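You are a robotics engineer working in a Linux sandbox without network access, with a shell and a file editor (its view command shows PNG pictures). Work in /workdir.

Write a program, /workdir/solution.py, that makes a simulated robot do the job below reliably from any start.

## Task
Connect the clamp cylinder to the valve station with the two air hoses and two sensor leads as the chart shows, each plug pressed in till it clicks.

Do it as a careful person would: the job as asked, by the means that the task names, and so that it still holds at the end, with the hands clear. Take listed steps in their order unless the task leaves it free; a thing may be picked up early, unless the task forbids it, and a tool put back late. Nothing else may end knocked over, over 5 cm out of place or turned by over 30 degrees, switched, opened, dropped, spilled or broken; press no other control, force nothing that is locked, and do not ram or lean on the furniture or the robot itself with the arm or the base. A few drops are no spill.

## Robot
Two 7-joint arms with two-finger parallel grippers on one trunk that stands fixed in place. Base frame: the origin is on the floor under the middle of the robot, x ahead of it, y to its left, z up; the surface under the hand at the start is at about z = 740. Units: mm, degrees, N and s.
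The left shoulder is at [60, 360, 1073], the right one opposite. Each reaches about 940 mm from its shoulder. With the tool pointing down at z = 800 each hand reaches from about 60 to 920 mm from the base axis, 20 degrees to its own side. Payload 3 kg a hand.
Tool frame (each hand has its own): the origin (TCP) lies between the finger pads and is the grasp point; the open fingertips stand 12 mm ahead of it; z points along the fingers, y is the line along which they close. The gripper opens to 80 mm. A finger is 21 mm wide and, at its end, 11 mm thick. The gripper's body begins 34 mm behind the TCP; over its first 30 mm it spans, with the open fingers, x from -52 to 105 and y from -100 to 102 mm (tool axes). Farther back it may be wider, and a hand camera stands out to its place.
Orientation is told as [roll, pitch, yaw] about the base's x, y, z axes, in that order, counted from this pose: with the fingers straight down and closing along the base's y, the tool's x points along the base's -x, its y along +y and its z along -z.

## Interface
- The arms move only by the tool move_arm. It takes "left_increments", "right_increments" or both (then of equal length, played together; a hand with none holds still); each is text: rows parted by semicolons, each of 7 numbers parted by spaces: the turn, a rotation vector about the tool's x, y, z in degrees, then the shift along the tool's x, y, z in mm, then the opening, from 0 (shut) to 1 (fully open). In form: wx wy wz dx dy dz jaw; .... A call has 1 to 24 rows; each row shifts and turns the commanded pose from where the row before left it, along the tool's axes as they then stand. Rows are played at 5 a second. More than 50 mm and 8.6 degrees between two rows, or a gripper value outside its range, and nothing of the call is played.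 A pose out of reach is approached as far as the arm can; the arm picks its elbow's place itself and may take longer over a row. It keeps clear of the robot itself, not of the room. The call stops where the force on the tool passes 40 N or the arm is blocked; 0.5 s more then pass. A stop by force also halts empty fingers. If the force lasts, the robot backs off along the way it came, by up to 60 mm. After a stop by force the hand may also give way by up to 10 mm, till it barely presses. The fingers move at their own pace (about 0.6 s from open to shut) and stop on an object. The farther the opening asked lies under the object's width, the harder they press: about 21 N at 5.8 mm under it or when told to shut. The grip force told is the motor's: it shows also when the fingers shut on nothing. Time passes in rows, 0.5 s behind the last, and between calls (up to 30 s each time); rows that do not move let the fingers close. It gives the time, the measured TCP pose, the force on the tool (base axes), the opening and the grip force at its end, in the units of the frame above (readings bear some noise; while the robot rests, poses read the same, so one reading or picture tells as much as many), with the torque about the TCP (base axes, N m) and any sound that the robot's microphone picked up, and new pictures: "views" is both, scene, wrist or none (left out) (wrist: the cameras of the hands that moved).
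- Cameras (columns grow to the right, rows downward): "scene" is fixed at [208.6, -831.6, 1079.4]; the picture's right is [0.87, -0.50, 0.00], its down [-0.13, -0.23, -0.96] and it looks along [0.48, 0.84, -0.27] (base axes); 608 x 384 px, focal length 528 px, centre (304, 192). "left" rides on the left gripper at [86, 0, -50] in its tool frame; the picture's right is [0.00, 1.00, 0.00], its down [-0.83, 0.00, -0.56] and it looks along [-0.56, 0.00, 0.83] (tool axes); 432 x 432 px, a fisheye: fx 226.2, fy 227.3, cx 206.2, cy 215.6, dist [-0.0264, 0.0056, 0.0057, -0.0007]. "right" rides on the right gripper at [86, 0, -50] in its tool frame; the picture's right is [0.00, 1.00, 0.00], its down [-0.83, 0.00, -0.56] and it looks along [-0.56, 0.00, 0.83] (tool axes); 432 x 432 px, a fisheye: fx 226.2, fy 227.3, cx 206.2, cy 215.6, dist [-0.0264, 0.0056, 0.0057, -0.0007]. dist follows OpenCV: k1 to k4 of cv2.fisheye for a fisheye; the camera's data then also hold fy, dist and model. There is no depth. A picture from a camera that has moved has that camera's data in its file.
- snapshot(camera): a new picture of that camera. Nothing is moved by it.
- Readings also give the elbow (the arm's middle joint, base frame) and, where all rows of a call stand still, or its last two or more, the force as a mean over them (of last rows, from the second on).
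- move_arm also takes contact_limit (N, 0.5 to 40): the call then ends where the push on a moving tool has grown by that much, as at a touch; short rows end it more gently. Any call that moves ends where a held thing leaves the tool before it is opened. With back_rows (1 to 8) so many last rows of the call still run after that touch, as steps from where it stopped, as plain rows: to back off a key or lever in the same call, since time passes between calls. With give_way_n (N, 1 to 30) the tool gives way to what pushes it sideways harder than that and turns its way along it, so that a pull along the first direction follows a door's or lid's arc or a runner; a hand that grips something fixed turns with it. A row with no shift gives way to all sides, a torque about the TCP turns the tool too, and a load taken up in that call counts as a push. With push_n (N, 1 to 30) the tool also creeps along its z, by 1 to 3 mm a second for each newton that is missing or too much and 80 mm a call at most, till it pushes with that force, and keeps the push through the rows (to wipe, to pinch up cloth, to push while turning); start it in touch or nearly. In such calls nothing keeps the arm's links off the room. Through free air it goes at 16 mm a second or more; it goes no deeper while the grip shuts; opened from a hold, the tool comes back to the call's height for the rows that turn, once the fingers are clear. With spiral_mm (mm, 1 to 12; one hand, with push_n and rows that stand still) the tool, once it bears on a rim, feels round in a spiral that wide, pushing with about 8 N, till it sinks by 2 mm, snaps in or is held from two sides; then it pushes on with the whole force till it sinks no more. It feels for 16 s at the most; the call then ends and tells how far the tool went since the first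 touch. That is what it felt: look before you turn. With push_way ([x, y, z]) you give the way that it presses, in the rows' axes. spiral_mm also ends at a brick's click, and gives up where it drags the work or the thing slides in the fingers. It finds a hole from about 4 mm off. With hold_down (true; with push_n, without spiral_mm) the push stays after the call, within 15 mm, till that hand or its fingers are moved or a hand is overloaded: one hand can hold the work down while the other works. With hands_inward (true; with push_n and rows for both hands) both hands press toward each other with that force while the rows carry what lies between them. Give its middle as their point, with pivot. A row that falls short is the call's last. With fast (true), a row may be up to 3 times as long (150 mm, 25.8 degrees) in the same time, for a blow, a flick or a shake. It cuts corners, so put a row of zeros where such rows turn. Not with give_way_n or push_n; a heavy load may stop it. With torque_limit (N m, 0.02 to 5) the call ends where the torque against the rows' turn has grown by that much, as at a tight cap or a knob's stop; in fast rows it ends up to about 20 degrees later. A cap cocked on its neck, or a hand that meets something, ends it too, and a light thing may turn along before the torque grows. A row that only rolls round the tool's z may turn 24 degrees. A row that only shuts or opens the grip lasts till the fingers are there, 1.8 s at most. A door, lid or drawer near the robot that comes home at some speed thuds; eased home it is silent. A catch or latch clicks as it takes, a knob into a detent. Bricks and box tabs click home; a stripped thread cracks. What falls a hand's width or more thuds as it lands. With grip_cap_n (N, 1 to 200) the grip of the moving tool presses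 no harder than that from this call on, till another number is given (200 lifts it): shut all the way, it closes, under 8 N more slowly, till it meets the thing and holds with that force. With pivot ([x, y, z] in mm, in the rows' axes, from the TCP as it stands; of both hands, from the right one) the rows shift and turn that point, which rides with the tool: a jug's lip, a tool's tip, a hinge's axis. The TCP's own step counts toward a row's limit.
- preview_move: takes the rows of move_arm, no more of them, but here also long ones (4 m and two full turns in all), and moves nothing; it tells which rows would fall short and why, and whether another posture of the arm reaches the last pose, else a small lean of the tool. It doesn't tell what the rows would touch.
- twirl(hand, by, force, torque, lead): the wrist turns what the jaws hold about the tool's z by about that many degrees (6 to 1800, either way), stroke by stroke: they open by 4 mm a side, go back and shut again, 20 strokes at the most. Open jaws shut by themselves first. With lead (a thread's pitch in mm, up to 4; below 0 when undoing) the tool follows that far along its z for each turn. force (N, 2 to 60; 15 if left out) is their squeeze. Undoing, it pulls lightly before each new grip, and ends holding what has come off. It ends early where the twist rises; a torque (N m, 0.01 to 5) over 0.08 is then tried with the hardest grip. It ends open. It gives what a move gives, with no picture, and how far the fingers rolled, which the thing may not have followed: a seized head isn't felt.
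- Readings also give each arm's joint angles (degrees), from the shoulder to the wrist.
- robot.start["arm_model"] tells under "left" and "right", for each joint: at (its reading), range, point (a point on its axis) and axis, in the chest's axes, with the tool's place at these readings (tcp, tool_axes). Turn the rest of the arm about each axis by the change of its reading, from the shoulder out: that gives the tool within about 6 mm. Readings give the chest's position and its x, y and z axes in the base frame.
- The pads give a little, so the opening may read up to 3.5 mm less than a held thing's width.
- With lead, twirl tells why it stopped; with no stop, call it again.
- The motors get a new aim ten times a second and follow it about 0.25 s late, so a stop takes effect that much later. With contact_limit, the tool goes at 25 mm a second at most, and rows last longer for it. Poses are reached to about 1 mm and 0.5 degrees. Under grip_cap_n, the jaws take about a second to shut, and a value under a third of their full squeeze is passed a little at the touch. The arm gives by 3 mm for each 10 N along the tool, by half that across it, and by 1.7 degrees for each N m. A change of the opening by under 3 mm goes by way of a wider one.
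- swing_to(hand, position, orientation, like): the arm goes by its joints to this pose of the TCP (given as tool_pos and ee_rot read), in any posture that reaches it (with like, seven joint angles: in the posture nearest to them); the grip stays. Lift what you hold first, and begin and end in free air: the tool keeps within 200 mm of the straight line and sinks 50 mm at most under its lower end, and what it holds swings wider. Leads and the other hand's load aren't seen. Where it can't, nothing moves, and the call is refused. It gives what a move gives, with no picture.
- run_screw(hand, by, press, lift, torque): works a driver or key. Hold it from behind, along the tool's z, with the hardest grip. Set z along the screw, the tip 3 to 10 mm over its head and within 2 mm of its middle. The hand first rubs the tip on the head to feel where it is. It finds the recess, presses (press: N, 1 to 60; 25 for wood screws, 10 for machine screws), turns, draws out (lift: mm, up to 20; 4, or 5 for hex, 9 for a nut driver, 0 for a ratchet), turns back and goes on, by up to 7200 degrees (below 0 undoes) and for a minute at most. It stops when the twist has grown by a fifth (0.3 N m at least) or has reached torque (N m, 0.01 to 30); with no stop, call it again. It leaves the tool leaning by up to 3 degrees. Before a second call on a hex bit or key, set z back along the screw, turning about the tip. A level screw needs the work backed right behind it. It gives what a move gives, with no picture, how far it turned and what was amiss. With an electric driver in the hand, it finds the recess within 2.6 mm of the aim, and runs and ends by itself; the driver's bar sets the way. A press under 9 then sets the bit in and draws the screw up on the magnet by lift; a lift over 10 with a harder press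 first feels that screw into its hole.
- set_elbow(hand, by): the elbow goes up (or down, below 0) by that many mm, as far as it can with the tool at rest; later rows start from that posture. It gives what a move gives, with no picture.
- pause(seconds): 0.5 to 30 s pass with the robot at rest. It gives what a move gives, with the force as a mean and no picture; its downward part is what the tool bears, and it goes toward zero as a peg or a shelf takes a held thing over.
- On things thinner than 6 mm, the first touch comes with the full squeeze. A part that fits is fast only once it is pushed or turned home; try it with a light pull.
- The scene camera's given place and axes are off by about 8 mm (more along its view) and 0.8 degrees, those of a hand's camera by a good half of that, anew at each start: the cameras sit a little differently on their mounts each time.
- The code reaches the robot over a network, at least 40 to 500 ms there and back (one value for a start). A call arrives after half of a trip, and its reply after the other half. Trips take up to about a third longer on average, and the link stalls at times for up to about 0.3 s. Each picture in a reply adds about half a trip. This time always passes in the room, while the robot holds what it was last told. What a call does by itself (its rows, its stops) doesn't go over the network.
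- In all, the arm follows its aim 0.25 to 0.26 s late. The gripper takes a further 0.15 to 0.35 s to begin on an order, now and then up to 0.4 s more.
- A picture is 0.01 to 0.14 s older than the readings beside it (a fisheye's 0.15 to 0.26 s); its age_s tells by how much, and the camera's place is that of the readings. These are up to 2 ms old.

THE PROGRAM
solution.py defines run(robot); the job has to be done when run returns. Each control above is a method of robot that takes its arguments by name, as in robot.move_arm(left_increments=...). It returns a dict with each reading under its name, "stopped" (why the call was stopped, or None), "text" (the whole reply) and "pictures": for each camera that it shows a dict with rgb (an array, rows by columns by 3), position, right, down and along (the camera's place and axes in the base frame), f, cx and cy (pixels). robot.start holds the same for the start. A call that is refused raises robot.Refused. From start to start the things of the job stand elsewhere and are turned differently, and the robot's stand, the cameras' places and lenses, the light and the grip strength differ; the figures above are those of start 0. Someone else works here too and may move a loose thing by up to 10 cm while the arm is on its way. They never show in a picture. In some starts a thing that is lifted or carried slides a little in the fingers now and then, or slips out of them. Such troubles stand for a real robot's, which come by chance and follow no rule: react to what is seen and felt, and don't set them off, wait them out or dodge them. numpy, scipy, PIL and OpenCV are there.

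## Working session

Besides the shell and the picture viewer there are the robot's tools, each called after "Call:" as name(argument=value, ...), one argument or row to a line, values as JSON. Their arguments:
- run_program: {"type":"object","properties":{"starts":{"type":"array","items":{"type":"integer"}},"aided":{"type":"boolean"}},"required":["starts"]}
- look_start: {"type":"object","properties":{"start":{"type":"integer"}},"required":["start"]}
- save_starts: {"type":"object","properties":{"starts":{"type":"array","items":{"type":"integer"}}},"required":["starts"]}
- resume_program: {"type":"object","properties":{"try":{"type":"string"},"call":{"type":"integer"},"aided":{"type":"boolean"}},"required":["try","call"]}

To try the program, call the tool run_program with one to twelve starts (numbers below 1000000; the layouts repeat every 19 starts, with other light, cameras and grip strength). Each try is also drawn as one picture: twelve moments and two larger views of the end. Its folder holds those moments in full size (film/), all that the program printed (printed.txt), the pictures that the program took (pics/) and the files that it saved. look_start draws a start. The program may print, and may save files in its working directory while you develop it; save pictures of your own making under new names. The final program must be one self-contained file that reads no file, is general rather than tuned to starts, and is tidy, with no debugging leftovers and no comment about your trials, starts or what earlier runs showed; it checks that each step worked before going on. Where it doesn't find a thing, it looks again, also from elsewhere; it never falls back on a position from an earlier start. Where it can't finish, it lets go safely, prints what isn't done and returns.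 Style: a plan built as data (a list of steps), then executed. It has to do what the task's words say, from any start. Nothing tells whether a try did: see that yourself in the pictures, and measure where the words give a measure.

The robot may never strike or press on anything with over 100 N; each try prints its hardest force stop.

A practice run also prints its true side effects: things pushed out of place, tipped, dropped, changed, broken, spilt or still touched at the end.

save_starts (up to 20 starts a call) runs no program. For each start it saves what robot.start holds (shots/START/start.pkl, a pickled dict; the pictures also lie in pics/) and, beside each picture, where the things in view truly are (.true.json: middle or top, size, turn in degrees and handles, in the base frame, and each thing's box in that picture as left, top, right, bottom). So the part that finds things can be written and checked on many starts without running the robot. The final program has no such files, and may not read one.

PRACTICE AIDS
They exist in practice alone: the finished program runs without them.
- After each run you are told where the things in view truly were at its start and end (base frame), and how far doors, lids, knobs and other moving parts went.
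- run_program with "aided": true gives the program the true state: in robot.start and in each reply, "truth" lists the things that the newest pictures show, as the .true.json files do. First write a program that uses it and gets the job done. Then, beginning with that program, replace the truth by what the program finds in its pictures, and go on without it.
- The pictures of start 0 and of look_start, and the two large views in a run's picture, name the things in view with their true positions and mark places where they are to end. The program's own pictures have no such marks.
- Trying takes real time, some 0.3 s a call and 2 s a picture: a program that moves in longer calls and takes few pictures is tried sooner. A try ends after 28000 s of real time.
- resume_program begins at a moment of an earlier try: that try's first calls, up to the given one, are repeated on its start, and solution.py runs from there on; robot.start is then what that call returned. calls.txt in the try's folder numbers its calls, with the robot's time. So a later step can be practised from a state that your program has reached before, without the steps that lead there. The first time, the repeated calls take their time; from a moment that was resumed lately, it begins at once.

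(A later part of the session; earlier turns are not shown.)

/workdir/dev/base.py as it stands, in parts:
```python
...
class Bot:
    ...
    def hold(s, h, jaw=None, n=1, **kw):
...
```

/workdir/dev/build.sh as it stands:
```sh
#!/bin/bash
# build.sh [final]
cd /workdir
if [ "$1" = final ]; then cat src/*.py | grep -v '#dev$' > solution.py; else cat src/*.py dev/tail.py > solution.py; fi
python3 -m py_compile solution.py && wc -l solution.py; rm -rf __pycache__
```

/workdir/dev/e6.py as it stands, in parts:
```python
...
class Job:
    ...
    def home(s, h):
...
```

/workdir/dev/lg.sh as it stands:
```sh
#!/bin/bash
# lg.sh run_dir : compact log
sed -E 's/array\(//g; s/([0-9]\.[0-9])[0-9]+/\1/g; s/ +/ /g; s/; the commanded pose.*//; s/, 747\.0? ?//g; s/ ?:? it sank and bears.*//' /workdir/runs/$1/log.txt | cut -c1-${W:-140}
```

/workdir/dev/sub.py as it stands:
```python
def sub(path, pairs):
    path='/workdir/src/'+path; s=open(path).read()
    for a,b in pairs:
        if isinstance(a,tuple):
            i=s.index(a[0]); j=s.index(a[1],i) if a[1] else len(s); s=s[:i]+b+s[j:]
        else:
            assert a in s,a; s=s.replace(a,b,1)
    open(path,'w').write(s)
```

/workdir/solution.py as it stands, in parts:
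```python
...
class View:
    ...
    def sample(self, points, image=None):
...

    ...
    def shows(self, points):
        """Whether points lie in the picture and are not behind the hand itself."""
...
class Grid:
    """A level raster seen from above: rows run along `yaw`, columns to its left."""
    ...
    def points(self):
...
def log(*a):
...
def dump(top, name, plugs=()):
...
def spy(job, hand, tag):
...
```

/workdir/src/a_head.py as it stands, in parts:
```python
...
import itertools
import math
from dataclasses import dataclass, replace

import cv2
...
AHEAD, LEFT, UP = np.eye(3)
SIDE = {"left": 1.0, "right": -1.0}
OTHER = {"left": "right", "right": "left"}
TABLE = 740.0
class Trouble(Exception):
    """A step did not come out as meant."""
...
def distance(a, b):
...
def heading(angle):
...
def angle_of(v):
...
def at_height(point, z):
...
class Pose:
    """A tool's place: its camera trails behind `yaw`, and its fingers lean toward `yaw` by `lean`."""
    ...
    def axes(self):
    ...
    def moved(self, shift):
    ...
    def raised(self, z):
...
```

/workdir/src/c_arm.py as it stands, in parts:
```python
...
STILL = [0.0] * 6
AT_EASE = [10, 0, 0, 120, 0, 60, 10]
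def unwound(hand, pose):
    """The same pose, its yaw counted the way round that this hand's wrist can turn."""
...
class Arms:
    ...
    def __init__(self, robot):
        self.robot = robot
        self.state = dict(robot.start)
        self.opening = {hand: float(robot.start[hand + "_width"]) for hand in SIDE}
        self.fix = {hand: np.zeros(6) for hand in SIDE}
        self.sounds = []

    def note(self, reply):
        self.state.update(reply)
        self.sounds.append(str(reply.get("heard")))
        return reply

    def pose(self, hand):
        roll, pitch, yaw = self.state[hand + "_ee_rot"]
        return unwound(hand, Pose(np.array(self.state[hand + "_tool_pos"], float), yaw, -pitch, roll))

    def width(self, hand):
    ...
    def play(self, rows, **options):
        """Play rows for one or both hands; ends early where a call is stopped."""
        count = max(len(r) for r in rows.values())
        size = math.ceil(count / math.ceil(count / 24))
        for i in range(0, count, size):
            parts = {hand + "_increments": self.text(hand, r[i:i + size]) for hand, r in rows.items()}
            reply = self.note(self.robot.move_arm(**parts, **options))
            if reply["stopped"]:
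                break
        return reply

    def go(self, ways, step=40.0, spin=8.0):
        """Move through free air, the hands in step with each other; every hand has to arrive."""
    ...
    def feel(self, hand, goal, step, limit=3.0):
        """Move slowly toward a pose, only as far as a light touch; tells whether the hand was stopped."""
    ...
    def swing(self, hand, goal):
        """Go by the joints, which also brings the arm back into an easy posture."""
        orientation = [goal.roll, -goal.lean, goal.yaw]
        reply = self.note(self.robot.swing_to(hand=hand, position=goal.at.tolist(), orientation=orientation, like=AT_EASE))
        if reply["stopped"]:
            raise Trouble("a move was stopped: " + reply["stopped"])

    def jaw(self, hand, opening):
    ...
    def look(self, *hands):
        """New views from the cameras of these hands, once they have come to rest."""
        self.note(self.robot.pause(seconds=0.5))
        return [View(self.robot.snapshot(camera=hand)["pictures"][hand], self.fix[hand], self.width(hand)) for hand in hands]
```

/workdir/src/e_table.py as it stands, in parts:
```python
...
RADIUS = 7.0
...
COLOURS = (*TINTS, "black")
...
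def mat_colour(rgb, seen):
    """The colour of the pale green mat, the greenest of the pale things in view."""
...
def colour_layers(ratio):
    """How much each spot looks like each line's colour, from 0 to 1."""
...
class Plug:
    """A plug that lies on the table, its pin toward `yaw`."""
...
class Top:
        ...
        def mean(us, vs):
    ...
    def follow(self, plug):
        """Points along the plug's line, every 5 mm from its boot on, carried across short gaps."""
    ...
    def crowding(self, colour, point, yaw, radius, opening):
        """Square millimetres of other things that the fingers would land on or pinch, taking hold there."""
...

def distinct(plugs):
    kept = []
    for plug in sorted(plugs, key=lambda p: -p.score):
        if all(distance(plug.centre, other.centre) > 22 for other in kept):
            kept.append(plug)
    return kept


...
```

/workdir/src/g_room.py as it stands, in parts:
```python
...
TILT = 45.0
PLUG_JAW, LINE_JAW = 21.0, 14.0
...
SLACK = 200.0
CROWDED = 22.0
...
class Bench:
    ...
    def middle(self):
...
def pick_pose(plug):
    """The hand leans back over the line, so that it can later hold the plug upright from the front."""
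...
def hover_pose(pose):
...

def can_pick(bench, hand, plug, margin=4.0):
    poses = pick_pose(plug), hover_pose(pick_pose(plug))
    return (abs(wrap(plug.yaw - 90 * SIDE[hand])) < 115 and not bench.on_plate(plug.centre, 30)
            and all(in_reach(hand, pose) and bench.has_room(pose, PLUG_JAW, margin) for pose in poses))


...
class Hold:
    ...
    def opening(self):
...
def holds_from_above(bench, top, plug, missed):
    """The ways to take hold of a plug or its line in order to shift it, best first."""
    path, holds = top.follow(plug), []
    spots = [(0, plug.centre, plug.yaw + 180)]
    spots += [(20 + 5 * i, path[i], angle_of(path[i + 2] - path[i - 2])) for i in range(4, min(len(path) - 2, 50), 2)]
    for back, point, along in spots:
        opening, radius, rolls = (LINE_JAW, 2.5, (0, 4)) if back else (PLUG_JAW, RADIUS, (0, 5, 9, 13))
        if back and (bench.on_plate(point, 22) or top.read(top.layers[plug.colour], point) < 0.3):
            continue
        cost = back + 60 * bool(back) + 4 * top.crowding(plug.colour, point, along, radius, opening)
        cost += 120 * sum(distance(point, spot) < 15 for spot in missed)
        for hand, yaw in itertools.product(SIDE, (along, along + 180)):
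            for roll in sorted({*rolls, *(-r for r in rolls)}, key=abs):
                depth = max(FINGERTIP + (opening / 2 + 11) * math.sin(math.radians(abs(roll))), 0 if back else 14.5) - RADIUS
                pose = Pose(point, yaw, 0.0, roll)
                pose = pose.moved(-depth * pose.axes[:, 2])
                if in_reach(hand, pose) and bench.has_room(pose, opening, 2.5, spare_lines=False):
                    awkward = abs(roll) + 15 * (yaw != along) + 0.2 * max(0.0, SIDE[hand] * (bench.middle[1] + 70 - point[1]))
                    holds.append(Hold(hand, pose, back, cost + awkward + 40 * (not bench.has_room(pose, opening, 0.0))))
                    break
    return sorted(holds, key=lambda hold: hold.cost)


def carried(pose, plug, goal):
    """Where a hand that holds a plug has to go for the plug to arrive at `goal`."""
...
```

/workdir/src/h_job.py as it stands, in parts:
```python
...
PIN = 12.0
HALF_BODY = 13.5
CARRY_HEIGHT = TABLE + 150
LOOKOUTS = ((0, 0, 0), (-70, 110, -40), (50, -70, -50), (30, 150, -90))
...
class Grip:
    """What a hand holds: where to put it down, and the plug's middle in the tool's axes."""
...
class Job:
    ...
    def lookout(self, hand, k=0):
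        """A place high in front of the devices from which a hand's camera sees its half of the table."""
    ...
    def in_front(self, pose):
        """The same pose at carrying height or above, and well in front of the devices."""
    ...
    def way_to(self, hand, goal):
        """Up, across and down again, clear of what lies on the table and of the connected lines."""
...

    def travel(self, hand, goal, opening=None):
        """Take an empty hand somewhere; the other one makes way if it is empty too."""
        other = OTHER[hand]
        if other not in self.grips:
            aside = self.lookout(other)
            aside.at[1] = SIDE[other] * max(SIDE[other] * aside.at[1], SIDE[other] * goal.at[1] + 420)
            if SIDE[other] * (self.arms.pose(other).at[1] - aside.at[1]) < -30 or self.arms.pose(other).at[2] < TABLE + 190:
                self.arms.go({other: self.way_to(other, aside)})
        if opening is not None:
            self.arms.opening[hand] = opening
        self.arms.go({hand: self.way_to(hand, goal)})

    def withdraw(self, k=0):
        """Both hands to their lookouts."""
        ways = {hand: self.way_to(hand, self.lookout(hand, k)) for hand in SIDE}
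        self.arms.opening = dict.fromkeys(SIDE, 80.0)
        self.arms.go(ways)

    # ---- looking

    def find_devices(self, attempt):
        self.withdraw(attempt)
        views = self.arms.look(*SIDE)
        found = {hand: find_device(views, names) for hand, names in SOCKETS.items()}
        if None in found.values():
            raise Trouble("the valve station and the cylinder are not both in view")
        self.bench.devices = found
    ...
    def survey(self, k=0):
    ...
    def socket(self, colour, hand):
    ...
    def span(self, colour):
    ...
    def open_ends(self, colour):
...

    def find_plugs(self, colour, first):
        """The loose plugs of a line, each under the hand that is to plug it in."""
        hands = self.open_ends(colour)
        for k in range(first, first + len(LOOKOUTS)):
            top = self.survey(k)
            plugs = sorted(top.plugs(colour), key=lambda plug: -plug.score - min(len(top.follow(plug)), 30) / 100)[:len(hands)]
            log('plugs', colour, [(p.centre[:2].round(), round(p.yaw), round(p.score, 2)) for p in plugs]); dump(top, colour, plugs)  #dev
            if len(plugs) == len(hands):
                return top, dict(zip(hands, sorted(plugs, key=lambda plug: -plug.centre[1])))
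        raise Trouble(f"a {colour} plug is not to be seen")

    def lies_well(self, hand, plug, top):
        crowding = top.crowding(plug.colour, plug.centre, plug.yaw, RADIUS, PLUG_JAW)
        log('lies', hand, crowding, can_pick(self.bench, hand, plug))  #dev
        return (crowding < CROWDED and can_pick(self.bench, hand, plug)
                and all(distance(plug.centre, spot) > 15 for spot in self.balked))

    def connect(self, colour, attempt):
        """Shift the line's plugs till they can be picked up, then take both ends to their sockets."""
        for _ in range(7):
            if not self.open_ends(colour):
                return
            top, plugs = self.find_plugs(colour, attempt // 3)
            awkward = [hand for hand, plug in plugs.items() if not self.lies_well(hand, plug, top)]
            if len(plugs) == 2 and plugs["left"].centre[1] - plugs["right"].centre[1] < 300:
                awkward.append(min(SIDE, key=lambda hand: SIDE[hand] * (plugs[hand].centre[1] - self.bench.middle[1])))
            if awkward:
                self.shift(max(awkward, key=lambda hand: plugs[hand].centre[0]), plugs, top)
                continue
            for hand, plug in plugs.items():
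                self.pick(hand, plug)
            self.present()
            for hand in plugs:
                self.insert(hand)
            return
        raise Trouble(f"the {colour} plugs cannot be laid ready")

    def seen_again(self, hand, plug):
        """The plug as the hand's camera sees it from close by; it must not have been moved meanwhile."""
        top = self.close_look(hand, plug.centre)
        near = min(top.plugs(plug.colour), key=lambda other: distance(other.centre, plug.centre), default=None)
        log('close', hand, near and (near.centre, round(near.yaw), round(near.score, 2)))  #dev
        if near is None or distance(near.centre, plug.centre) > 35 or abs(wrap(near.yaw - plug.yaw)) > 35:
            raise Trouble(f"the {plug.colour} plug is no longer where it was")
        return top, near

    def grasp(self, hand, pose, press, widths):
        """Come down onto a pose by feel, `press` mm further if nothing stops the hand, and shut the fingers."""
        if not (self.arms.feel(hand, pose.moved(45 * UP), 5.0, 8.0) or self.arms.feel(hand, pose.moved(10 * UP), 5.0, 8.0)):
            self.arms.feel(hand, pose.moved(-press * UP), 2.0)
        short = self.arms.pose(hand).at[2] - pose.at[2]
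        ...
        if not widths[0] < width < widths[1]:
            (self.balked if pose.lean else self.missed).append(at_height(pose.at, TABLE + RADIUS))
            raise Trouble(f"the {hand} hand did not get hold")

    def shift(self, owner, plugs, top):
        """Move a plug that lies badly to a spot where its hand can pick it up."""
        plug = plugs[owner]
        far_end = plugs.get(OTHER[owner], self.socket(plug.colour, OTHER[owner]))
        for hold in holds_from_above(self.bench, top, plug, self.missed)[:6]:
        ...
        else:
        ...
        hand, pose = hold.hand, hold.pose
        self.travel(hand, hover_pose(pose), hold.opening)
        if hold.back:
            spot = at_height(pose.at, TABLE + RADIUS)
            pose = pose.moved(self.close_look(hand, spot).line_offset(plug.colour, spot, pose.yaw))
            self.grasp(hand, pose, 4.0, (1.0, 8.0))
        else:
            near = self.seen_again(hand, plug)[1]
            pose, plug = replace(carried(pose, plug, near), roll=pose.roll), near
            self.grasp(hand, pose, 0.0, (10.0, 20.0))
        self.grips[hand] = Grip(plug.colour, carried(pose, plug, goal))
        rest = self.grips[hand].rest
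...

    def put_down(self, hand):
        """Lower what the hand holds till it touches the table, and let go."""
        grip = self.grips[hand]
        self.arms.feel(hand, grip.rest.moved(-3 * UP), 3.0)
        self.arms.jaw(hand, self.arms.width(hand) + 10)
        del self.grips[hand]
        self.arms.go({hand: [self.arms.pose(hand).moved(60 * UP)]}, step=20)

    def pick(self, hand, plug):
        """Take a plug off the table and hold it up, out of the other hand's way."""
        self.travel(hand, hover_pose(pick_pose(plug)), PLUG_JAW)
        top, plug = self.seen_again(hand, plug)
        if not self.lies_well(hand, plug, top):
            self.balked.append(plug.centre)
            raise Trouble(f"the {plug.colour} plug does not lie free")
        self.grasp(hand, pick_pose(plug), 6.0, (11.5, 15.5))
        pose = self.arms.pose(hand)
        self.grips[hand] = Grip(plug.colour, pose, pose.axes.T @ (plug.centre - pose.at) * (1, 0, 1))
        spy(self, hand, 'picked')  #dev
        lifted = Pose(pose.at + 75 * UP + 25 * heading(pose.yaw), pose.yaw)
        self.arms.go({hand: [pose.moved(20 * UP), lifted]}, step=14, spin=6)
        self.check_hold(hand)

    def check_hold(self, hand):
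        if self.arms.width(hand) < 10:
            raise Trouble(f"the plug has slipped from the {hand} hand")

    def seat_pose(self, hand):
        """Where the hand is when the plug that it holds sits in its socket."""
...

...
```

View /workdir/tmp/m.png

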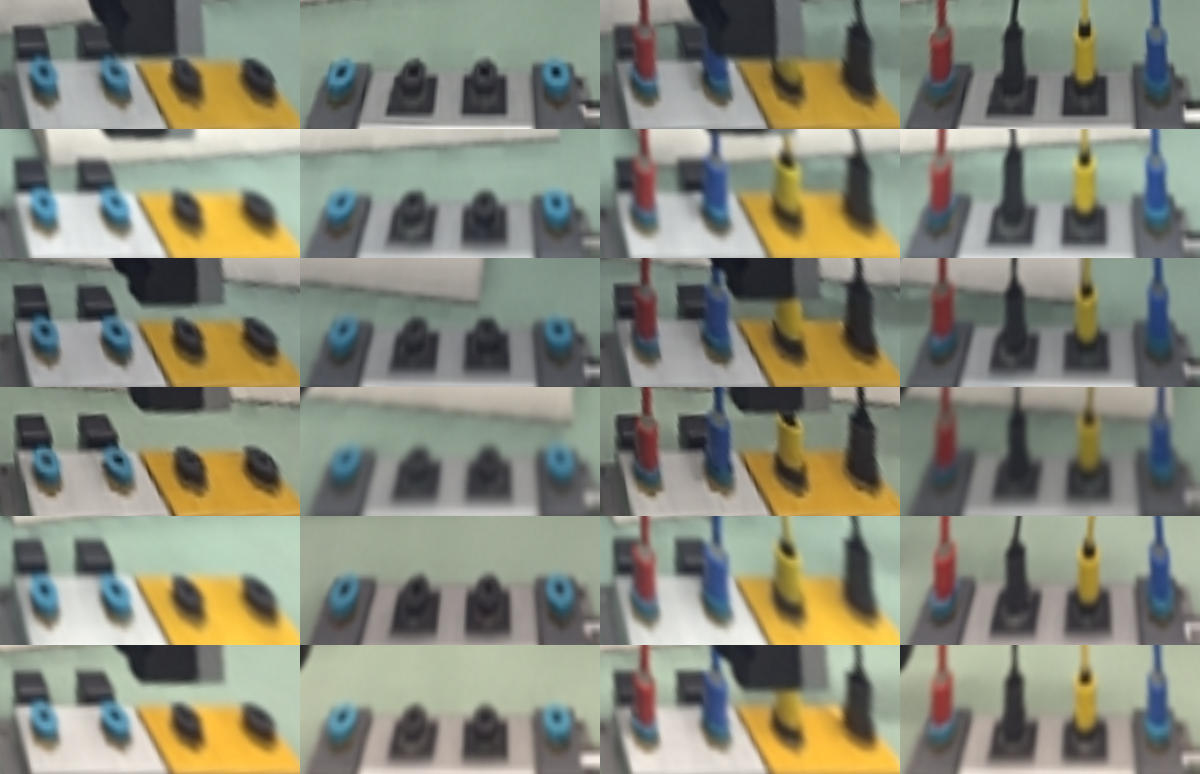

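```bash
cd /workdir/dev && cp -r ../src ../tmp/src_v1 && python3 - <<'EOF'
from sub import sub
sub('a_head.py',[('import math\n','import math\nfrom contextlib import suppress\n')])
sub('c_arm.py',[
(('    def note(self','    def pose('),'''    def call(self, control, **arguments):
        try:
            reply = getattr(self.robot, control)(**arguments)
        except self.robot.Refused as refusal:
            raise Trouble(f"a move was refused: {refusal}") from refusal
        self.state.update(reply)
        self.clicks += any(word in str(reply.get("heard")) for word in ("snap", "click"))
        return reply

'''),
('self.sounds = []','self.clicks = 0'),
('self.note(self.robot.move_arm(**parts, **options))','self.call("move_arm", **parts, **options)'),
('self.note(self.robot.swing_to(hand=hand, position=goal.at.tolist(), orientation=orientation, like=AT_EASE))','self.call("swing_to", hand=hand, position=goal.at.tolist(), orientation=orientation, like=AT_EASE)'),
('self.note(self.robot.pause(seconds=0.5))','self.call("pause", seconds=0.5)'),
])
sub('e_table.py',[
('def distinct(plugs):','''def stands_in(view, device, name, colour):
    """Whether a plug of this colour shows upright over a socket."""
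    floor = Grid(at_height(device.centre - 130 * AHEAD, TABLE), (70, 200), 3.0).points()
    mat = mat_colour(view.sample(floor) + np.float32(2), view.shows(floor))
    up, across = (k[..., None] for k in np.mgrid[11:24:1.0, -5:5.1:1.0])
    rgb = view.sample(device.socket(name) + up * UP + across * heading(device.yaw + 90)) + np.float32(2)
    log('stands', name, 100 * float(colour_layers(rgb / mat)[colour].mean()))  #dev
    return colour_layers(rgb / mat)[colour].mean() > 0.3


def distinct(plugs):'''),
])
sub('g_room.py',[
('def can_pick(bench, hand, plug, margin=4.0):','def can_pick(bench, hand, plug, margin=7.0):'),
('    spots = [(0, plug.centre, plug.yaw + 180)]\n','    spots = [(0, plug.centre, plug.yaw + 180)] if plug.score else []\n'),
])
sub('h_job.py',[
(('    def travel(','    # ---- looking'),'''    def make_way(self, hand, goal):
        """Take an empty hand up and far enough aside for the other one to work at `goal`."""
        now, aside = self.arms.pose(hand), self.lookout(hand)
        aside.at[1] = SIDE[hand] * max(SIDE[hand] * aside.at[1], SIDE[hand] * goal.at[1] + 420)
        if hand not in self.grips and (SIDE[hand] * (now.at[1] - aside.at[1]) < -30 or now.at[2] < TABLE + 190):
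            self.arms.go({hand: self.way_to(hand, aside)})

    def travel(self, hand, goal, opening=80.0):
        """Take an empty hand somewhere."""
        self.make_way(OTHER[hand], goal)
        self.arms.opening[hand] = opening
        self.arms.go({hand: self.way_to(hand, goal)})

    def withdraw(self, k=0):
        """Both hands to their lookouts."""
        self.arms.opening = dict.fromkeys(SIDE, 80.0)
        ways = {hand: self.way_to(hand, self.lookout(hand, k)) for hand in SIDE}
        self.arms.go({hand: way if distance(way[0].at, way[-1].at) > 15 else way[-1:] for hand, way in ways.items()})

    def retreat(self, hand):
        """Take an empty hand out of the work and up to a lookout, with its arm unwound."""
        pose = self.arms.pose(hand)
        clear = self.in_front(pose).raised(TABLE + 180)
        if pose.lean > 20:
            way = [pose.moved(25 * (UP - AHEAD)), pose.moved(60 * UP - 90 * AHEAD), clear.moved(50 * SIDE[hand] * LEFT)]
        else:
            way = [pose.raised(TABLE + 80), clear]
        with suppress(Trouble):
            self.arms.go({hand: way}, step=20)
        for k in (0, 1, 3):
            with suppress(Trouble):
                return self.arms.swing(hand, self.lookout(hand, k))
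            log('SWING FAILED', hand, k, self.arms.pose(hand))  #dev
        self.arms.go({hand: self.way_to(hand, self.lookout(hand))})

'''),
(('    def find_plugs(','    def seen_again'),'''    def find_plugs(self, colour, first):
        """The loose plugs of a line, each under the hand that is to plug it in.

        For a plug that stays hidden, the last spot at which its line shows stands in, with a score of 0.
        """
        hands = self.open_ends(colour)
        for k in range(first, first + len(LOOKOUTS) + 1):
            top = self.survey(k)
            plugs = sorted(top.plugs(colour), key=lambda plug: -plug.score - min(len(top.follow(plug)), 30) / 100)[:len(hands)]
            log('plugs', colour, [(p.centre[:2].round(), round(p.yaw), round(p.score, 2)) for p in plugs]); dump(top, colour, plugs)  #dev
            if len(plugs) == len(hands):
                break
        if first and len(plugs) == len(hands) - 1 == 1 and len(path := top.follow(plugs[0])) > 30:
            plugs.append(Plug(colour, path[-1], angle_of(path[-1] - path[-5])))
        if len(plugs) < len(hands):
            raise Trouble(f"a {colour} plug is not to be seen")
        return top, dict(zip(hands, sorted(plugs, key=lambda plug: -plug.centre[1])))

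    def lies_well(self, hand, plug, top):
        log('lies', hand, top.crowding(plug.colour, plug.centre, plug.yaw, RADIUS, PLUG_JAW), can_pick(self.bench, hand, plug))  #dev
        return (plug.score and can_pick(self.bench, hand, plug)
                and top.crowding(plug.colour, plug.centre, plug.yaw, RADIUS, PLUG_JAW) < CROWDED
                and all(distance(plug.centre, spot) > 15 for spot in self.balked))

    def connect(self, place, attempt):
        """Shift a line's plugs till they can be picked up, then take both ends to their sockets."""
        colour = self.order[place]
        if attempt == 0:
            self.balked, self.missed = [], []
        if attempt == 3:
            self.check_sockets(0)
        for _ in range(7):
            if not self.open_ends(colour):
                return
            top, plugs = self.find_plugs(colour, attempt // 3)
            awkward = [hand for hand, plug in plugs.items() if not self.lies_well(hand, plug, top)]
            if len(plugs) == 2 and plugs["left"].centre[1] - plugs["right"].centre[1] < 300:
                awkward.append(min(SIDE, key=lambda hand: SIDE[hand] * (plugs[hand].centre[1] - self.bench.middle[1])))
            if awkward:
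                self.shift(max(awkward, key=lambda hand: plugs[hand].centre[0]), plugs, top)
                continue
            for hand, plug in plugs.items():
                self.pick(hand, plug)
            for hand in plugs:
                self.present(hand)
                self.insert(hand)
            return
        raise Trouble(f"the {colour} plugs cannot be laid ready")

'''),
('''            (self.balked if pose.lean else self.missed).append(at_height(pose.at, TABLE + RADIUS))
''',''),
('''        far_end = plugs.get(''','''        self.balked.append(plug.centre)
        far_end = plugs.get('''),
('''        self.travel(hand, hover_pose(pose), hold.opening)
        if hold.back:
            spot = at_height(pose.at, TABLE + RADIUS)
''','''        spot = at_height(pose.at, TABLE + RADIUS)
        self.missed.append(spot)
        self.travel(hand, hover_pose(pose), hold.opening)
        if hold.back:
'''),
('''        self.grips[hand] = Grip(plug.colour, carried(''','''        self.missed.pop()
        self.grips[hand] = Grip(plug.colour, carried('''),
(('    def put_down(','    def check_hold'),'''    def put_down(self, hand):
        """Lower what the hand holds till it touches the table, and let go."""
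        self.arms.feel(hand, self.grips[hand].rest.moved(-3 * UP), 3.0)
        self.let_go(hand, self.arms.width(hand) + 10)

    def let_go(self, hand, opening):
        self.arms.jaw(hand, opening)
        self.grips.pop(hand, None)
        self.retreat(hand)

    def pick(self, hand, plug):
        """Take a plug off the table and hold it up, out of the other hand's way."""
        self.balked.append(plug.centre)
        self.travel(hand, hover_pose(pick_pose(plug)), PLUG_JAW)
        top, plug = self.seen_again(hand, plug)
        if top.crowding(plug.colour, plug.centre, plug.yaw, RADIUS, PLUG_JAW) > 3 * CROWDED or not can_pick(self.bench, hand, plug, 2.0):
            raise Trouble(f"the {plug.colour} plug does not lie free")
        self.grasp(hand, pick_pose(plug), 6.0, PLUG_WIDTHS)
        self.balked.pop()
        pose = self.arms.pose(hand)
        self.grips[hand] = Grip(plug.colour, pose, pose.axes.T @ (plug.centre - pose.at) * (1, 0, 1))
        spy(self, hand, 'picked')  #dev
        lifted = Pose(pose.at + 75 * UP + 25 * heading(pose.yaw), pose.yaw)
        self.arms.go({hand: [pose.moved(20 * UP), lifted]}, step=14, spin=6)
        self.check_hold(hand)

'''),
('CARRY_HEIGHT = ','PLUG_WIDTHS = (11.5, 15.5)\nUSUAL_OFFSET = np.array([-5.3, 0.0, 7.4])\nCARRY_HEIGHT = '),
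(('    def seat_pose(',None),'''    def seat_pose(self, hand, grip):
        """Where a hand is when the plug in its grip sits in its socket."""
        pose = Pose(self.socket(grip.colour, hand) + HALF_BODY * UP, self.bench.devices[hand].yaw, TILT)
        return pose.moved(-pose.axes @ grip.offset)

    def present(self, hand):
        """Bring a held plug, pin down, in front of its socket; the hand with the line's other end goes along."""
        other = OTHER[hand]
        goals = {hand: self.seat_pose(hand, self.grips[hand]).moved(-70 * AHEAD).raised(CARRY_HEIGHT)}
        self.make_way(other, goals[hand])
        if other in self.grips:
            apart = max(260.0, self.span(self.grips[other].colour))
            beside = np.array([self.bench.row - 130, goals[hand].at[1] + SIDE[other] * apart, CARRY_HEIGHT])
            goals[other] = Pose(beside, SIDE[hand] * 65.0)
        self.arms.go({each: [self.in_front(self.arms.pose(each))] for each in goals}, step=20)
        self.arms.go({each: [goal] for each, goal in goals.items()}, step=20, spin=6)
        log('ready', hand, np.round(self.arms.state[hand + '_joint angles']))  #dev
        for each in goals:
            self.check_hold(each)

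    def insert(self, hand):
        """Bring the plug in over its socket from the front, press it home and let go."""
        grip = self.grips[hand]
        seat = self.seat_pose(hand, grip)
        over = seat.moved((PIN + 12) * UP)
        for spiral in (4, 8):
            self.arms.go({hand: [over.moved(20 * UP - 60 * AHEAD), over.moved(-25 * AHEAD)]}, step=16)
            spy(self, hand, 'front')  #dev
            self.arms.feel(hand, over, 4.0, 8.0)
            self.check_hold(hand)
            clicks = self.arms.clicks
            if self.arms.feel(hand, seat.moved(-6 * UP), 1.5) and self.press(hand, seat, spiral, clicks):
                self.bench.seated[self.wiring[grip.colour][hand]] = grip.colour
                return self.let_go(hand, 24.0)
            self.check_hold(hand)
            self.arms.go({hand: [self.arms.pose(hand).raised(over.at[2]), over.moved(20 * UP - 40 * AHEAD)]}, step=8)
        raise Trouble(f"the {grip.colour} plug does not click into {self.wiring[grip.colour][hand]}")

    def press(self, hand, seat, spiral, clicks):
        """Press a plug that touches its socket down into it; tells whether it has latched."""
        return False

    def press_standing(self, hand, colour):
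        """Take hold of a plug that was left standing in its socket, and press it home."""
        grip = Grip(colour, None, USUAL_OFFSET)
        seat = self.seat_pose(hand, grip)
        self.travel(hand, seat.moved(60 * UP - 90 * AHEAD), 24.0)
        self.arms.go({hand: [seat.moved(25 * (UP - AHEAD))]}, step=16)
        self.arms.feel(hand, seat.moved(2 * UP), 2.0)
        if PLUG_WIDTHS[0] < self.arms.jaw(hand, 0.0) < PLUG_WIDTHS[1] and self.press(hand, seat, 2, self.arms.clicks):
            self.bench.seated[self.wiring[colour][hand]] = colour
        self.let_go(hand, 24.0)

    def check_sockets(self, attempt):
        """Look at all sockets from the front, a second time where a plug is missed, and note what stands in them."""
        for hand, device in self.bench.devices.items():
            missing = set(COLOURS)
            for dx, dy, dz in ((-170, 0, 170), (-150, 40, 130)):
                if missing:
                    self.travel(hand, Pose(device.centre + (dx, SIDE[hand] * (dy + 15 * attempt), dz), 0.0, 8.0))
                    view, = self.arms.look(hand)
                    missing = {c for c in missing if not stands_in(view, device, self.wiring[c][hand], c)}
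            for colour in COLOURS:
                if colour in missing:
                    self.bench.seated.pop(self.wiring[colour][hand], None)
                elif hand in self.open_ends(colour):
                    self.press_standing(hand, colour)

    # ---- putting things right

    def resting_pose(self, hand):
        """Where a held plug can go back on the table: where it was taken, or within reach of its seated end."""
        grip = self.grips[hand]
        if grip.offset is None or OTHER[hand] in self.open_ends(grip.colour):
            return grip.rest
        reach = self.span(grip.colour) + SLACK - 110
        yaw = SIDE[hand] * (90 + math.degrees(math.asin(190 / reach)))
        return pick_pose(Plug(grip.colour, self.socket(grip.colour, OTHER[hand]) + reach * heading(yaw), yaw))

    def lay_down(self):
        """Take the empty hands out of the way, and what the others hold back to the table."""
        self.arms.call("pause", seconds=1.0)
        self.grips = {hand: grip for hand, grip in self.grips.items() if self.arms.width(hand) > 1}
        for hand in SIDE:
            if hand not in self.grips:
                self.let_go(hand, self.arms.opening[hand] or max(self.arms.width(hand) + 8, LINE_JAW))
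        for hand, grip in self.grips.items():
            grip.rest = self.resting_pose(hand)
        if self.grips:
            self.arms.go({hand: [self.in_front(self.arms.pose(hand))] for hand in self.grips}, step=20)
            self.arms.go({hand: [replace(grip.rest, lean=0.0).moved(70 * UP + 20 * heading(grip.rest.yaw))]
                          for hand, grip in self.grips.items()}, step=20, spin=6)
        for hand, grip in list(self.grips.items()):
            self.arms.go({hand: [grip.rest.moved(20 * UP)]}, step=14, spin=6)
            self.put_down(hand)

    def recover(self):
        """Leave both hands empty and clear; what cannot be taken back is let down where it is."""
        for _ in range(3):
            with suppress(Trouble):
                return self.lay_down()
            log('LAY DOWN FAILED', self.arms.state['stopped'])  #dev
        for hand, grip in list(self.grips.items()):
            pose = self.arms.pose(hand)
            grip.rest = replace(pose, at=at_height(pose.at, TABLE + 16))
            with suppress(Trouble):
                self.put_down(hand)

    def undone(self):
        if not self.wiring:
            return ["all four lines"]
        return [f"{colour} plug into {self.wiring[colour][hand]}" for colour in COLOURS for hand in self.open_ends(colour)]


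# ---------------------------------------------------------------- the plan

@dataclass
class Step:
    title: str
    action: object
    arguments: tuple = ()
    attempts: int = 4
    vital: bool = False


def make_plan(job):
    """Whatever the first round over the lines has left open, the second one takes up again."""
    preparation = [
        Step("find the valve station and the cylinder", job.find_devices, vital=True),
        Step("measure the valve station's sockets", job.measure_sockets, ("left",), vital=True),
        Step("measure the cylinder's sockets", job.measure_sockets, ("right",), vital=True),
        Step("read the chart", job.read_chart, vital=True),
        Step("see which lines lie on top", job.sort_lines, vital=True),
    ]
    lines = [Step(f"connect line {place + 1}", job.connect, (place,), attempts=6) for place in range(len(COLOURS))]
    check = [Step("check the sockets", job.check_sockets, attempts=2)]
    return preparation + lines + check + lines + [Step("take the hands away", job.withdraw)]


def execute(job, plan):
    """Carry out the steps in turn, each with a few attempts; without a vital one there is no going on."""
    for step in plan:
        for attempt in range(step.attempts):
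            try:
                log('=====', step.title, attempt, job.arms.state['time_s'])  #dev
                step.action(*step.arguments, attempt)
                break
            except Exception as trouble:  # whatever went wrong, the hands have to be freed safely
                print(f"{step.title}: {str(trouble).split(';')[0]}")
                log('TROUBLE', job.arms.state['time_s'], str(trouble) if isinstance(trouble, Trouble) else __import__('traceback').format_exc())  #dev
                job.recover()
        else:
            if step.vital:
                return


def run(robot):
    job = Job(robot)
    execute(job, make_plan(job))
    undone = job.undone()
    print("Not done: " + ", ".join(undone) if undone else "All eight plugs have clicked in.")
'''),
])
EOF
cat > x1.py <<'EOF'


def tz(job, hand):
    T = job.arms.robot.snapshot(camera=hand).get('truth') or []
    T = T['things'] if isinstance(T, dict) else T
    T = sorted((t for t in T if 'plug' in t['name']), key=lambda t: distance(t['centre'], job.arms.pose(hand).at))
    return (T[0]['centre'][2], T[0]['tilt']) if T else None
_k = [0]
def press(self, hand, seat, spiral, clicks):
    A = self.arms; _k[0] += 1
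    log('contact', hand, self.grips[hand].colour, A.pose(hand).at - seat.at, A.clicks - clicks, 'grip', A.state[hand + '_grip_force'])
    def pull(n):
        p = A.pose(hand); st = A.feel(hand, p.moved(9 * UP), 0.5, n); A.call('pause', seconds=0.5)
        log('   pull', n, st, A.pose(hand).at - p.at, A.state[hand + '_force'], A.state.get('heard'), tz(self, hand)); return st
    way = (A.pose(hand).axes.T @ -UP).tolist()
    for f in (9, 12, 15, 18, 21, 25, 30):
        r = A.play({hand: [STILL] * 12}, push_way=way, push_n=f, **({'spiral_mm': 4} if f == 9 else {}))
        log('  push', f, A.pose(hand).at - seat.at, r.get(hand + '_mean force', r[hand + '_force']), r.get('heard'), tz(self, hand))
        if A.clicks > clicks: break
        if f in (12, 18) and _k[0] % 2:
            for n in (4, 8, 12):
                if not pull(n): break
            A.feel(hand, seat.moved(-6 * UP), 1.0)
    for n in (4, 8, 12, 16): pull(n)
    A.feel(hand, seat.moved(-6 * UP), 1.0, 2.0)
    return True
Job.press = press
EOF
./build.sh && cat x1.py >> ../solution.py
```

```text
1309 solution.py
```

Call:
run_program(
  starts=[21,29,22],
  aided=true,
)

```text
start 21: the program ran to its end; ended at 1836 s after 966 calls; force stops 0; side effects: none; picture: runs/013_start21/film.png
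truly, at the start (base frame, mm): air hose middle [548.0, -61.0, 745.0]; hose plug middle [577.0, 198.0, 747.0], turned 8.0 degrees; hose plug middle [478.0, -311.0, 747.0], turned -26.0 degrees; air hose middle [466.0, -44.0, 746.0]; hose plug middle [423.0, 260.0, 747.0], turned 1.0 degrees; hose plug middle [595.0, -320.0, 747.0], turned -142.0 degrees; sensor lead middle [558.0, -77.0, 743.0]; sensor plug middle [507.0, 174.0, 747.0], turned -177.0 degrees; sensor plug middle [617.0, -324.0, 747.0], turned 30.0 degrees; sensor lead middle [481.0, 33.0, 743.0]; sensor plug middle [491.0, 243.0, 747.0], turned -6.0 degrees; sensor plug middle [469.0, -176.0, 747.0], turned 136.0 degrees; connection chart middle [850.0, -80.0, 873.0], turned -94.0 degrees
truly, at the end (base frame, mm): air hose middle [753.0, 84.0, 783.0]; hose plug middle [633.0, 264.0, 747.0], turned 69.0 degrees; hose plug middle [683.0, -129.0, 781.0], turned 128.0 degrees; air hose middle [785.0, -101.0, 832.0]; hose plug middle [699.0, 150.0, 777.0], turned -134.0 degrees; hose plug middle [682.0, -263.0, 799.0], turned -115.0 degrees; sensor lead middle [733.0, -99.0, 796.0]; sensor plug middle [687.0, 103.0, 784.0], turned -121.0 degrees; sensor plug middle [580.0, -237.0, 751.0], turned -102.0 degrees; sensor lead middle [773.0, -62.0, 814.0]; sensor plug middle [699.0, 80.0, 782.0], turned -102.0 degrees; sensor plug middle [679.0, -181.0, 782.0], turned -102.0 degrees; connection chart middle [850.0, -80.0, 873.0], turned -94.0 degrees
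connect line 4: there is no way to shift the yellow plug
connect line 4: there is no way to shift the yellow plug
connect line 4: there is no way to shift the yellow plug
connect line 4: there is no way to shift the yellow plug
connect line 1: there is no way to shift the blue plug
connect line 1: there is no way to shift the blue plug
connect line 1: there is no way to shift the blue plug
connect line 1: there is no way to shift the blue plug
connect line 1: there is no way to shift the blue plug
connect line 1: there is no way to shift the blue plug
connect line 2: there is no way to shift the red plug
connect line 2: there is no way to shift the red plug
connect line 2: there is no way to shift the red plug
connect line 2: there is no way to shift the red plug
connect line 2: there is no way to shift the red plug
connect line 2: there is no way to shift the red plug
connect line 3: there is no way to shift the black plug
connect line 3: there is no way to shift the black plug
connect line 3: there is no way to shift the black plug
connect line 3: there is no way to shift the black plug
connect line 3: there is no way to shift the black plug
connect line 3: there is no way to shift the black plug
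connect line 4: there is no way to shift the yellow plug
connect line 4: there is no way to shift the yellow plug
connect line 4: there is no way to shift the yellow plug
connect line 4: there is no way to shift the yellow plug
connect line 4: there is no way to shift the yellow plug
connect line 4: there is no way to shift the yellow plug
Not done: red plug into A, red plug into P1, blue plug into B, yellow plug into X1, yellow plug into S2, black plug into X2, black plug into S1

start 29: the program ran to its end; ended at 2094 s after 1126 calls; force stops 0; side effects: none; picture: runs/013_start29/film.png
truly, at the start (base frame, mm): air hose middle [568.0, 17.0, 743.0]; hose plug middle [500.0, 268.0, 747.0], turned 3.0 degrees; hose plug middle [638.0, -235.0, 747.0], turned -49.0 degrees; air hose middle [545.0, 26.0, 745.0]; hose plug middle [607.0, 327.0, 747.0], turned -176.0 degrees; hose plug middle [499.0, -277.0, 747.0], turned -171.0 degrees; sensor lead middle [495.0, 77.0, 743.0]; sensor plug middle [437.0, 330.0, 747.0], turned 2.0 degrees; sensor plug middle [554.0, -177.0, 747.0], turned -13.0 degrees; sensor lead middle [422.0, 77.0, 743.0]; sensor plug middle [395.0, 286.0, 747.0], turned 5.0 degrees; sensor plug middle [449.0, -132.0, 747.0], turned 5.0 degrees
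truly, at the end (base frame, mm): air hose middle [785.0, -29.0, 780.0]; hose plug middle [732.0, 155.0, 783.0], turned -113.0 degrees; hose plug middle [623.0, -173.0, 752.0], turned -97.0 degrees; air hose middle [778.0, -125.0, 752.0]; hose plug middle [792.0, 171.0, 748.0], turned 7.0 degrees; hose plug middle [622.0, -368.0, 749.0], turned 107.0 degrees; sensor lead middle [817.0, -121.0, 788.0]; sensor plug middle [773.0, 102.0, 747.0], turned -148.0 degrees; sensor plug middle [698.0, -227.0, 780.0], turned -127.0 degrees; sensor lead middle [726.0, -119.0, 773.0]; sensor plug middle [794.0, 29.0, 749.0], turned -168.0 degrees; sensor plug middle [557.0, -125.0, 747.0], turned -130.0 degrees
connect line 1: a blue plug is not to be seen
connect line 1: there is no way to shift the blue plug
connect line 1: a blue plug is not to be seen
connect line 1: a blue plug is not to be seen
connect line 1: a blue plug is not to be seen
connect line 1: a blue plug is not to be seen
connect line 2: a red plug is not to be seen
connect line 2: a red plug is not to be seen
connect line 2: a red plug is not to be seen
connect line 2: a red plug is not to be seen
connect line 2: a red plug is not to be seen
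connect line 2: a red plug is not to be seen
connect line 3: there is no way to shift the black plug
connect line 3: there is no way to shift the black plug
connect line 3: there is no way to shift the black plug
connect line 3: there is no way to shift the black plug
connect line 3: there is no way to shift the black plug
connect line 3: there is no way to shift the black plug
connect line 4: a yellow plug is not to be seen
connect line 4: a yellow plug is not to be seen
connect line 4: a yellow plug is not to be seen
connect line 4: a yellow plug is not to be seen
connect line 4: a yellow plug is not to be seen
connect line 4: a yellow plug is not to be seen
Not done: red plug into A, red plug into P1, blue plug into B, blue plug into P2, yellow plug into X1, yellow plug into S2, black plug into X2, black plug into S1

start 22: the program ran to its end; ended at 1946 s after 1023 calls; force stops 0; side effects: none; picture: runs/013_start22/film.png
truly, at the start (base frame, mm): air hose middle [655.0, 41.0, 745.0]; hose plug middle [670.0, 302.0, 747.0], turned -4.0 degrees; hose plug middle [608.0, -216.0, 747.0], turned 169.0 degrees; air hose middle [627.0, -24.0, 743.0]; hose plug middle [579.0, 284.0, 747.0], turned -4.0 degrees; hose plug middle [662.0, -333.0, 747.0], turned -1.0 degrees; sensor lead middle [475.0, 58.0, 743.0]; sensor plug middle [532.0, 312.0, 747.0], turned -23.0 degrees; sensor plug middle [419.0, -196.0, 747.0], turned -23.0 degrees; sensor lead middle [504.0, 49.0, 745.0]; sensor plug middle [470.0, 256.0, 747.0], turned 8.0 degrees; sensor plug middle [500.0, -158.0, 747.0], turned 171.0 degrees; connection chart middle [899.0, -58.0, 873.0], turned -86.0 degrees
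truly, at the end (base frame, mm): air hose middle [755.0, 4.0, 757.0]; hose plug middle [758.0, 253.0, 747.0], turned 13.0 degrees; hose plug middle [639.0, -209.0, 752.0], turned 170.0 degrees; air hose middle [767.0, -111.0, 757.0]; hose plug middle [764.0, 187.0, 747.0], turned -167.0 degrees; hose plug middle [624.0, -352.0, 750.0], turned -79.0 degrees; sensor lead middle [811.0, -129.0, 791.0]; sensor plug middle [715.0, -233.0, 782.0], turned -132.0 degrees; sensor lead middle [811.0, -148.0, 793.0]; sensor plug middle [774.0, 20.0, 750.0], turned -41.0 degrees; sensor plug middle [721.0, -184.0, 782.0], turned -159.0 degrees
connect line 2: a move was stopped: stopped in row 8 (left hand): the held thing left the tool
connect line 2: a move was stopped: stopped in row 15 (left hand): the held thing left the tool
connect line 1: there is no way to shift the red plug
connect line 1: there is no way to shift the red plug
connect line 1: there is no way to shift the red plug
connect line 1: there is no way to shift the red plug
connect line 1: there is no way to shift the red plug
connect line 1: there is no way to shift the red plug
connect line 2: a blue plug is not to be seen
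connect line 2: the right hand did not get hold
connect line 2: a blue plug is not to be seen
connect line 2: a blue plug is not to be seen
connect line 2: there is no way to shift the blue plug
connect line 2: a blue plug is not to be seen
connect line 4: a yellow plug is not to be seen
connect line 4: a yellow plug is not to be seen
connect line 4: a yellow plug is not to be seen
connect line 4: a yellow plug is not to be seen
connect line 4: a yellow plug is not to be seen
connect line 4: a yellow plug is not to be seen
Not done: red plug into A, red plug into P1, blue plug into B, blue plug into P2, yellow plug into X1, yellow plug into S2
```

```bash
cd /workdir && W=110 dev/lg.sh 013_start21 | grep -E '^(contact| push| pull|ready|SHORT|SWING)' | head -70; grep -hE '^(SHORT|SWING|LAY)' runs/013*/log.txt | cut -c1-200 | head
```

```text
ready left [38.0, 27.0, 2.0, 134.0, 57.0, -33.0, -23.0]
contact left blue [0.5, -0.7, 8.5] 0 grip 27.5
 push 9 [-0.8, -0.6, 1.9] [-0.6, -0.7, 6.7] None (805.0, 1)
 push 12 [-0.7, -0.7, -2.7] [-2.4, 0.6, 9.7] snap (801.0, 1)
 pull 4 True [0.0, 0.0, 0.0] [-0.5, 0.2, 2.7] snap (801.0, 1)
 pull 8 False [0.2, 0.0, 0.1] [-2.4, -0.2, -5.1] snap (801.0, 1)
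 pull 12 False [2.7, -1.0, 11.9] [0.9, 0.6, 1.7] pop (813.0, 1)
 pull 16 False [0.9, 1.3, 9.0] [-0.5, -0.6, -0.8] pop (822.0, 1)
ready right [88.0, 41.0, -66.0, 133.0, 143.0, 14.0, -99.0]
contact right blue [0.7, 0.5, 9.0] 0 grip 27.3
 push 9 [2.0, 1.4, 2.4] [-0.2, 0.3, 6.8] None (805.0, 3)
 push 12 [1.8, 1.4, 2.1] [-0.5, 0.3, 11.1] None (805.0, 2)
 push 15 [1.7, 1.1, -0.7] [-0.5, 0.2, 13.6] snap (802.0, 2)
 pull 4 True [0.1, -0.1, 0.0] [0.2, -0.5, 3.5] snap (802.0, 2)
 pull 8 True [0.1, 0.0, 0.2] [-0.9, 0.1, 0.5] snap (802.0, 2)
 pull 12 False [0.3, 0.2, 9.7] [-0.4, -1.0, -1.0] pop (812.0, 2)
 pull 16 False [-0.3, 0.8, 10.3] [0.2, 0.0, -0.6] pop (823.0, 2)
ready left [37.0, 24.0, -4.0, 142.0, 42.0, -33.0, -11.0]
contact left red [0.1, -0.8, 7.5] 0 grip 26.8
 push 9 [0.5, -0.4, 1.4] [-0.8, -0.7, 7.1] None (805.0, 2)
 push 12 [0.4, -0.4, 1.1] [-2.6, 1.0, 10.8] None (805.0, 1)
 pull 4 True [0.2, -0.1, 0.0] [-2.3, -0.2, -0.6] pop (805.0, 2)
 pull 8 False [1.1, 0.1, 10.0] [0.2, -0.5, 0.3] pop (815.0, 2)
 push 15 [0.6, -0.6, -1.9] [-4.6, 0.1, 11.4] snap (802.0, 2)
 pull 4 True [0.1, -0.2, 0.1] [0.2, 0.3, 3.6] snap (802.0, 2)
 pull 8 False [0.1, 0.0, 0.0] [-2.9, -0.7, -6.2] snap (802.0, 3)
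 pull 12 False [0.6, 1.1, 13.1] [0.2, 0.6, -1.0] pop (815.0, 2)
 pull 16 False [0.1, -0.7, 10.3] [-0.9, 0.6, -0.2] pop (825.0, 2)
ready right [79.0, 34.0, -43.0, 139.0, 28.0, -20.0, 19.0]
contact right red [0.3, 0.3, 8.3] 0 grip 27.1
 push 9 [-0.5, 0.8, -1.3] [0.4, 1.4, 6.8] snap (802.0, 1)
 pull 4 True [0.0, 0.0, 0.0] [-0.7, 0.5, -0.8] snap (802.0, 1)
 pull 8 True [0.0, 0.0, 0.0] [-0.3, 0.6, -0.1] snap (802.0, 1)
 pull 12 False [0.1, 0.3, 9.6] [0.0, -0.5, 0.4] pop (812.0, 1)
 pull 16 False [-0.2, 0.1, 10.7] [0.1, -0.1, 0.3] pop (822.0, 1)
ready left [92.0, 46.0, -47.0, 124.0, 68.0, -8.0, -8.0]
contact left black [0.4, -0.9, 7.3] 0 grip 27.0
 push 9 [1.0, -1.2, 1.3] [0.0, 0.3, 7.2] None (807.0, 2)
 push 12 [1.0, -1.1, 1.1] [-4.6, 1.1, 11.2] None (806.0, 2)
 pull 4 True [0.1, 0.1, 0.0] [0.8, -0.2, 2.9] pop (806.0, 2)
 pull 8 True [0.4, 0.1, 1.5] [-3.3, -1.2, 1.6] pop (808.0, 3)
 pull 12 False [1.7, -0.2, 8.8] [-1.0, 0.1, -0.3] pop (817.0, 3)
 push 15 [1.6, -0.7, -2.4] [-2.3, 1.1, 11.3] snap (803.0, 4)
 pull 4 True [0.2, -0.1, 0.2] [0.7, 0.4, 2.4] snap (803.0, 5)
 pull 8 True [0.0, 0.0, 0.0] [-2.6, 0.2, 4.0] snap (803.0, 5)
 pull 12 False [0.6, 0.2, 8.7] [-0.2, -2.0, 1.2] pop (812.0, 5)
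 pull 16 False [0.4, 0.3, 9.4] [-0.4, -0.1, -0.6] pop (821.0, 5)
ready right [36.0, 25.0, -0.0, 139.0, 48.0, -33.0, -16.0]
contact right black [-0.5, 0.3, 7.4] 0 grip 27.1
 push 9 [0.9, 1.0, 2.2] [0.2, 0.1, 7.3] None (807.0, 1)
 push 12 [0.9, 0.8, -1.0] [-2.5, -1.1, 10.2] snap (803.0, 1)
 pull 4 True [0.1, 0.0, 0.0] [0.4, -0.2, 2.6] snap (803.0, 1)
 pull 8 True [0.1, 0.0, 0.0] [-1.2, 0.4, -0.5] snap (803.0, 1)
 pull 12 False [-0.2, -0.3, 10.1] [0.1, 0.5, -0.7] pop (813.0, 1)
 pull 16 False [-0.9, 0.3, 10.5] [0.0, 0.3, -0.1] pop (824.0, 1)
ready left [78.0, 35.0, -37.0, 133.0, 49.0, -18.0, 1.0]
contact left yellow [0.5, -0.7, 6.7] 0 grip 27.2
 push 9 [-0.0, -1.4, 0.9] [-0.2, -1.2, 7.4] None (806.0, 2)
 push 12 [0.1, -1.3, -1.8] [-2.4, 1.5, 10.3] snap (804.0, 2)
 pull 4 True [0.2, 0.0, 0.0] [-2.7, -0.4, 1.4] snap (804.0, 1)
 pull 8 True [0.0, 0.0, 0.2] [-3.0, -0.1, 0.5] snap (804.0, 1)
 pull 12 False [1.8, -0.2, 9.0] [-0.8, -0.2, -1.1] pop (813.0, 1)
 pull 16 False [1.5, 0.2, 8.3] [-0.4, -0.4, -0.1] pop (821.0, 1)
ready right [38.0, 23.0, -11.0, 146.0, 31.0, -32.0, -3.0]
contact right yellow [0.1, 0.7, 7.1] 0 grip 26.9
 push 9 [0.5, 0.8, 1.8] [3.8, 1.4, 5.2] None (807.0, 2)
 push 12 [0.9, 1.1, -0.7] [-2.5, -0.7, 10.8] snap (804.0, 2)
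 pull 4 True [0.1, 0.0, 0.0] [0.1, 1.2, -0.1] snap (804.0, 2)
 pull 8 True [0.1, -0.1, 0.0] [0.5, 0.3, -0.1] snap (804.0, 2)
 pull 12 False [1.0, -0.8, 9.4] [1.0, 0.0, 0.3] pop (813.0, 2)
SHORT right Pose(at=array([ 570.5, -207.4,  875.1]), yaw=0.6999999999999886, lean=45.7, roll=-0.9) Pose(at=array([ 534.88770154, -254.5       ,  920.        ]), yaw=0.6999999999999886, lean=45.7, roll
SHORT right Pose(at=array([ 619.1, -257.4,  874.1]), yaw=-1.3000000000000114, lean=45.3, roll=0.2) Pose(at=array([ 584.26786119, -305.9       ,  920.        ]), yaw=-1.5, lean=45.8, roll=0.4) [48.3, 3
```

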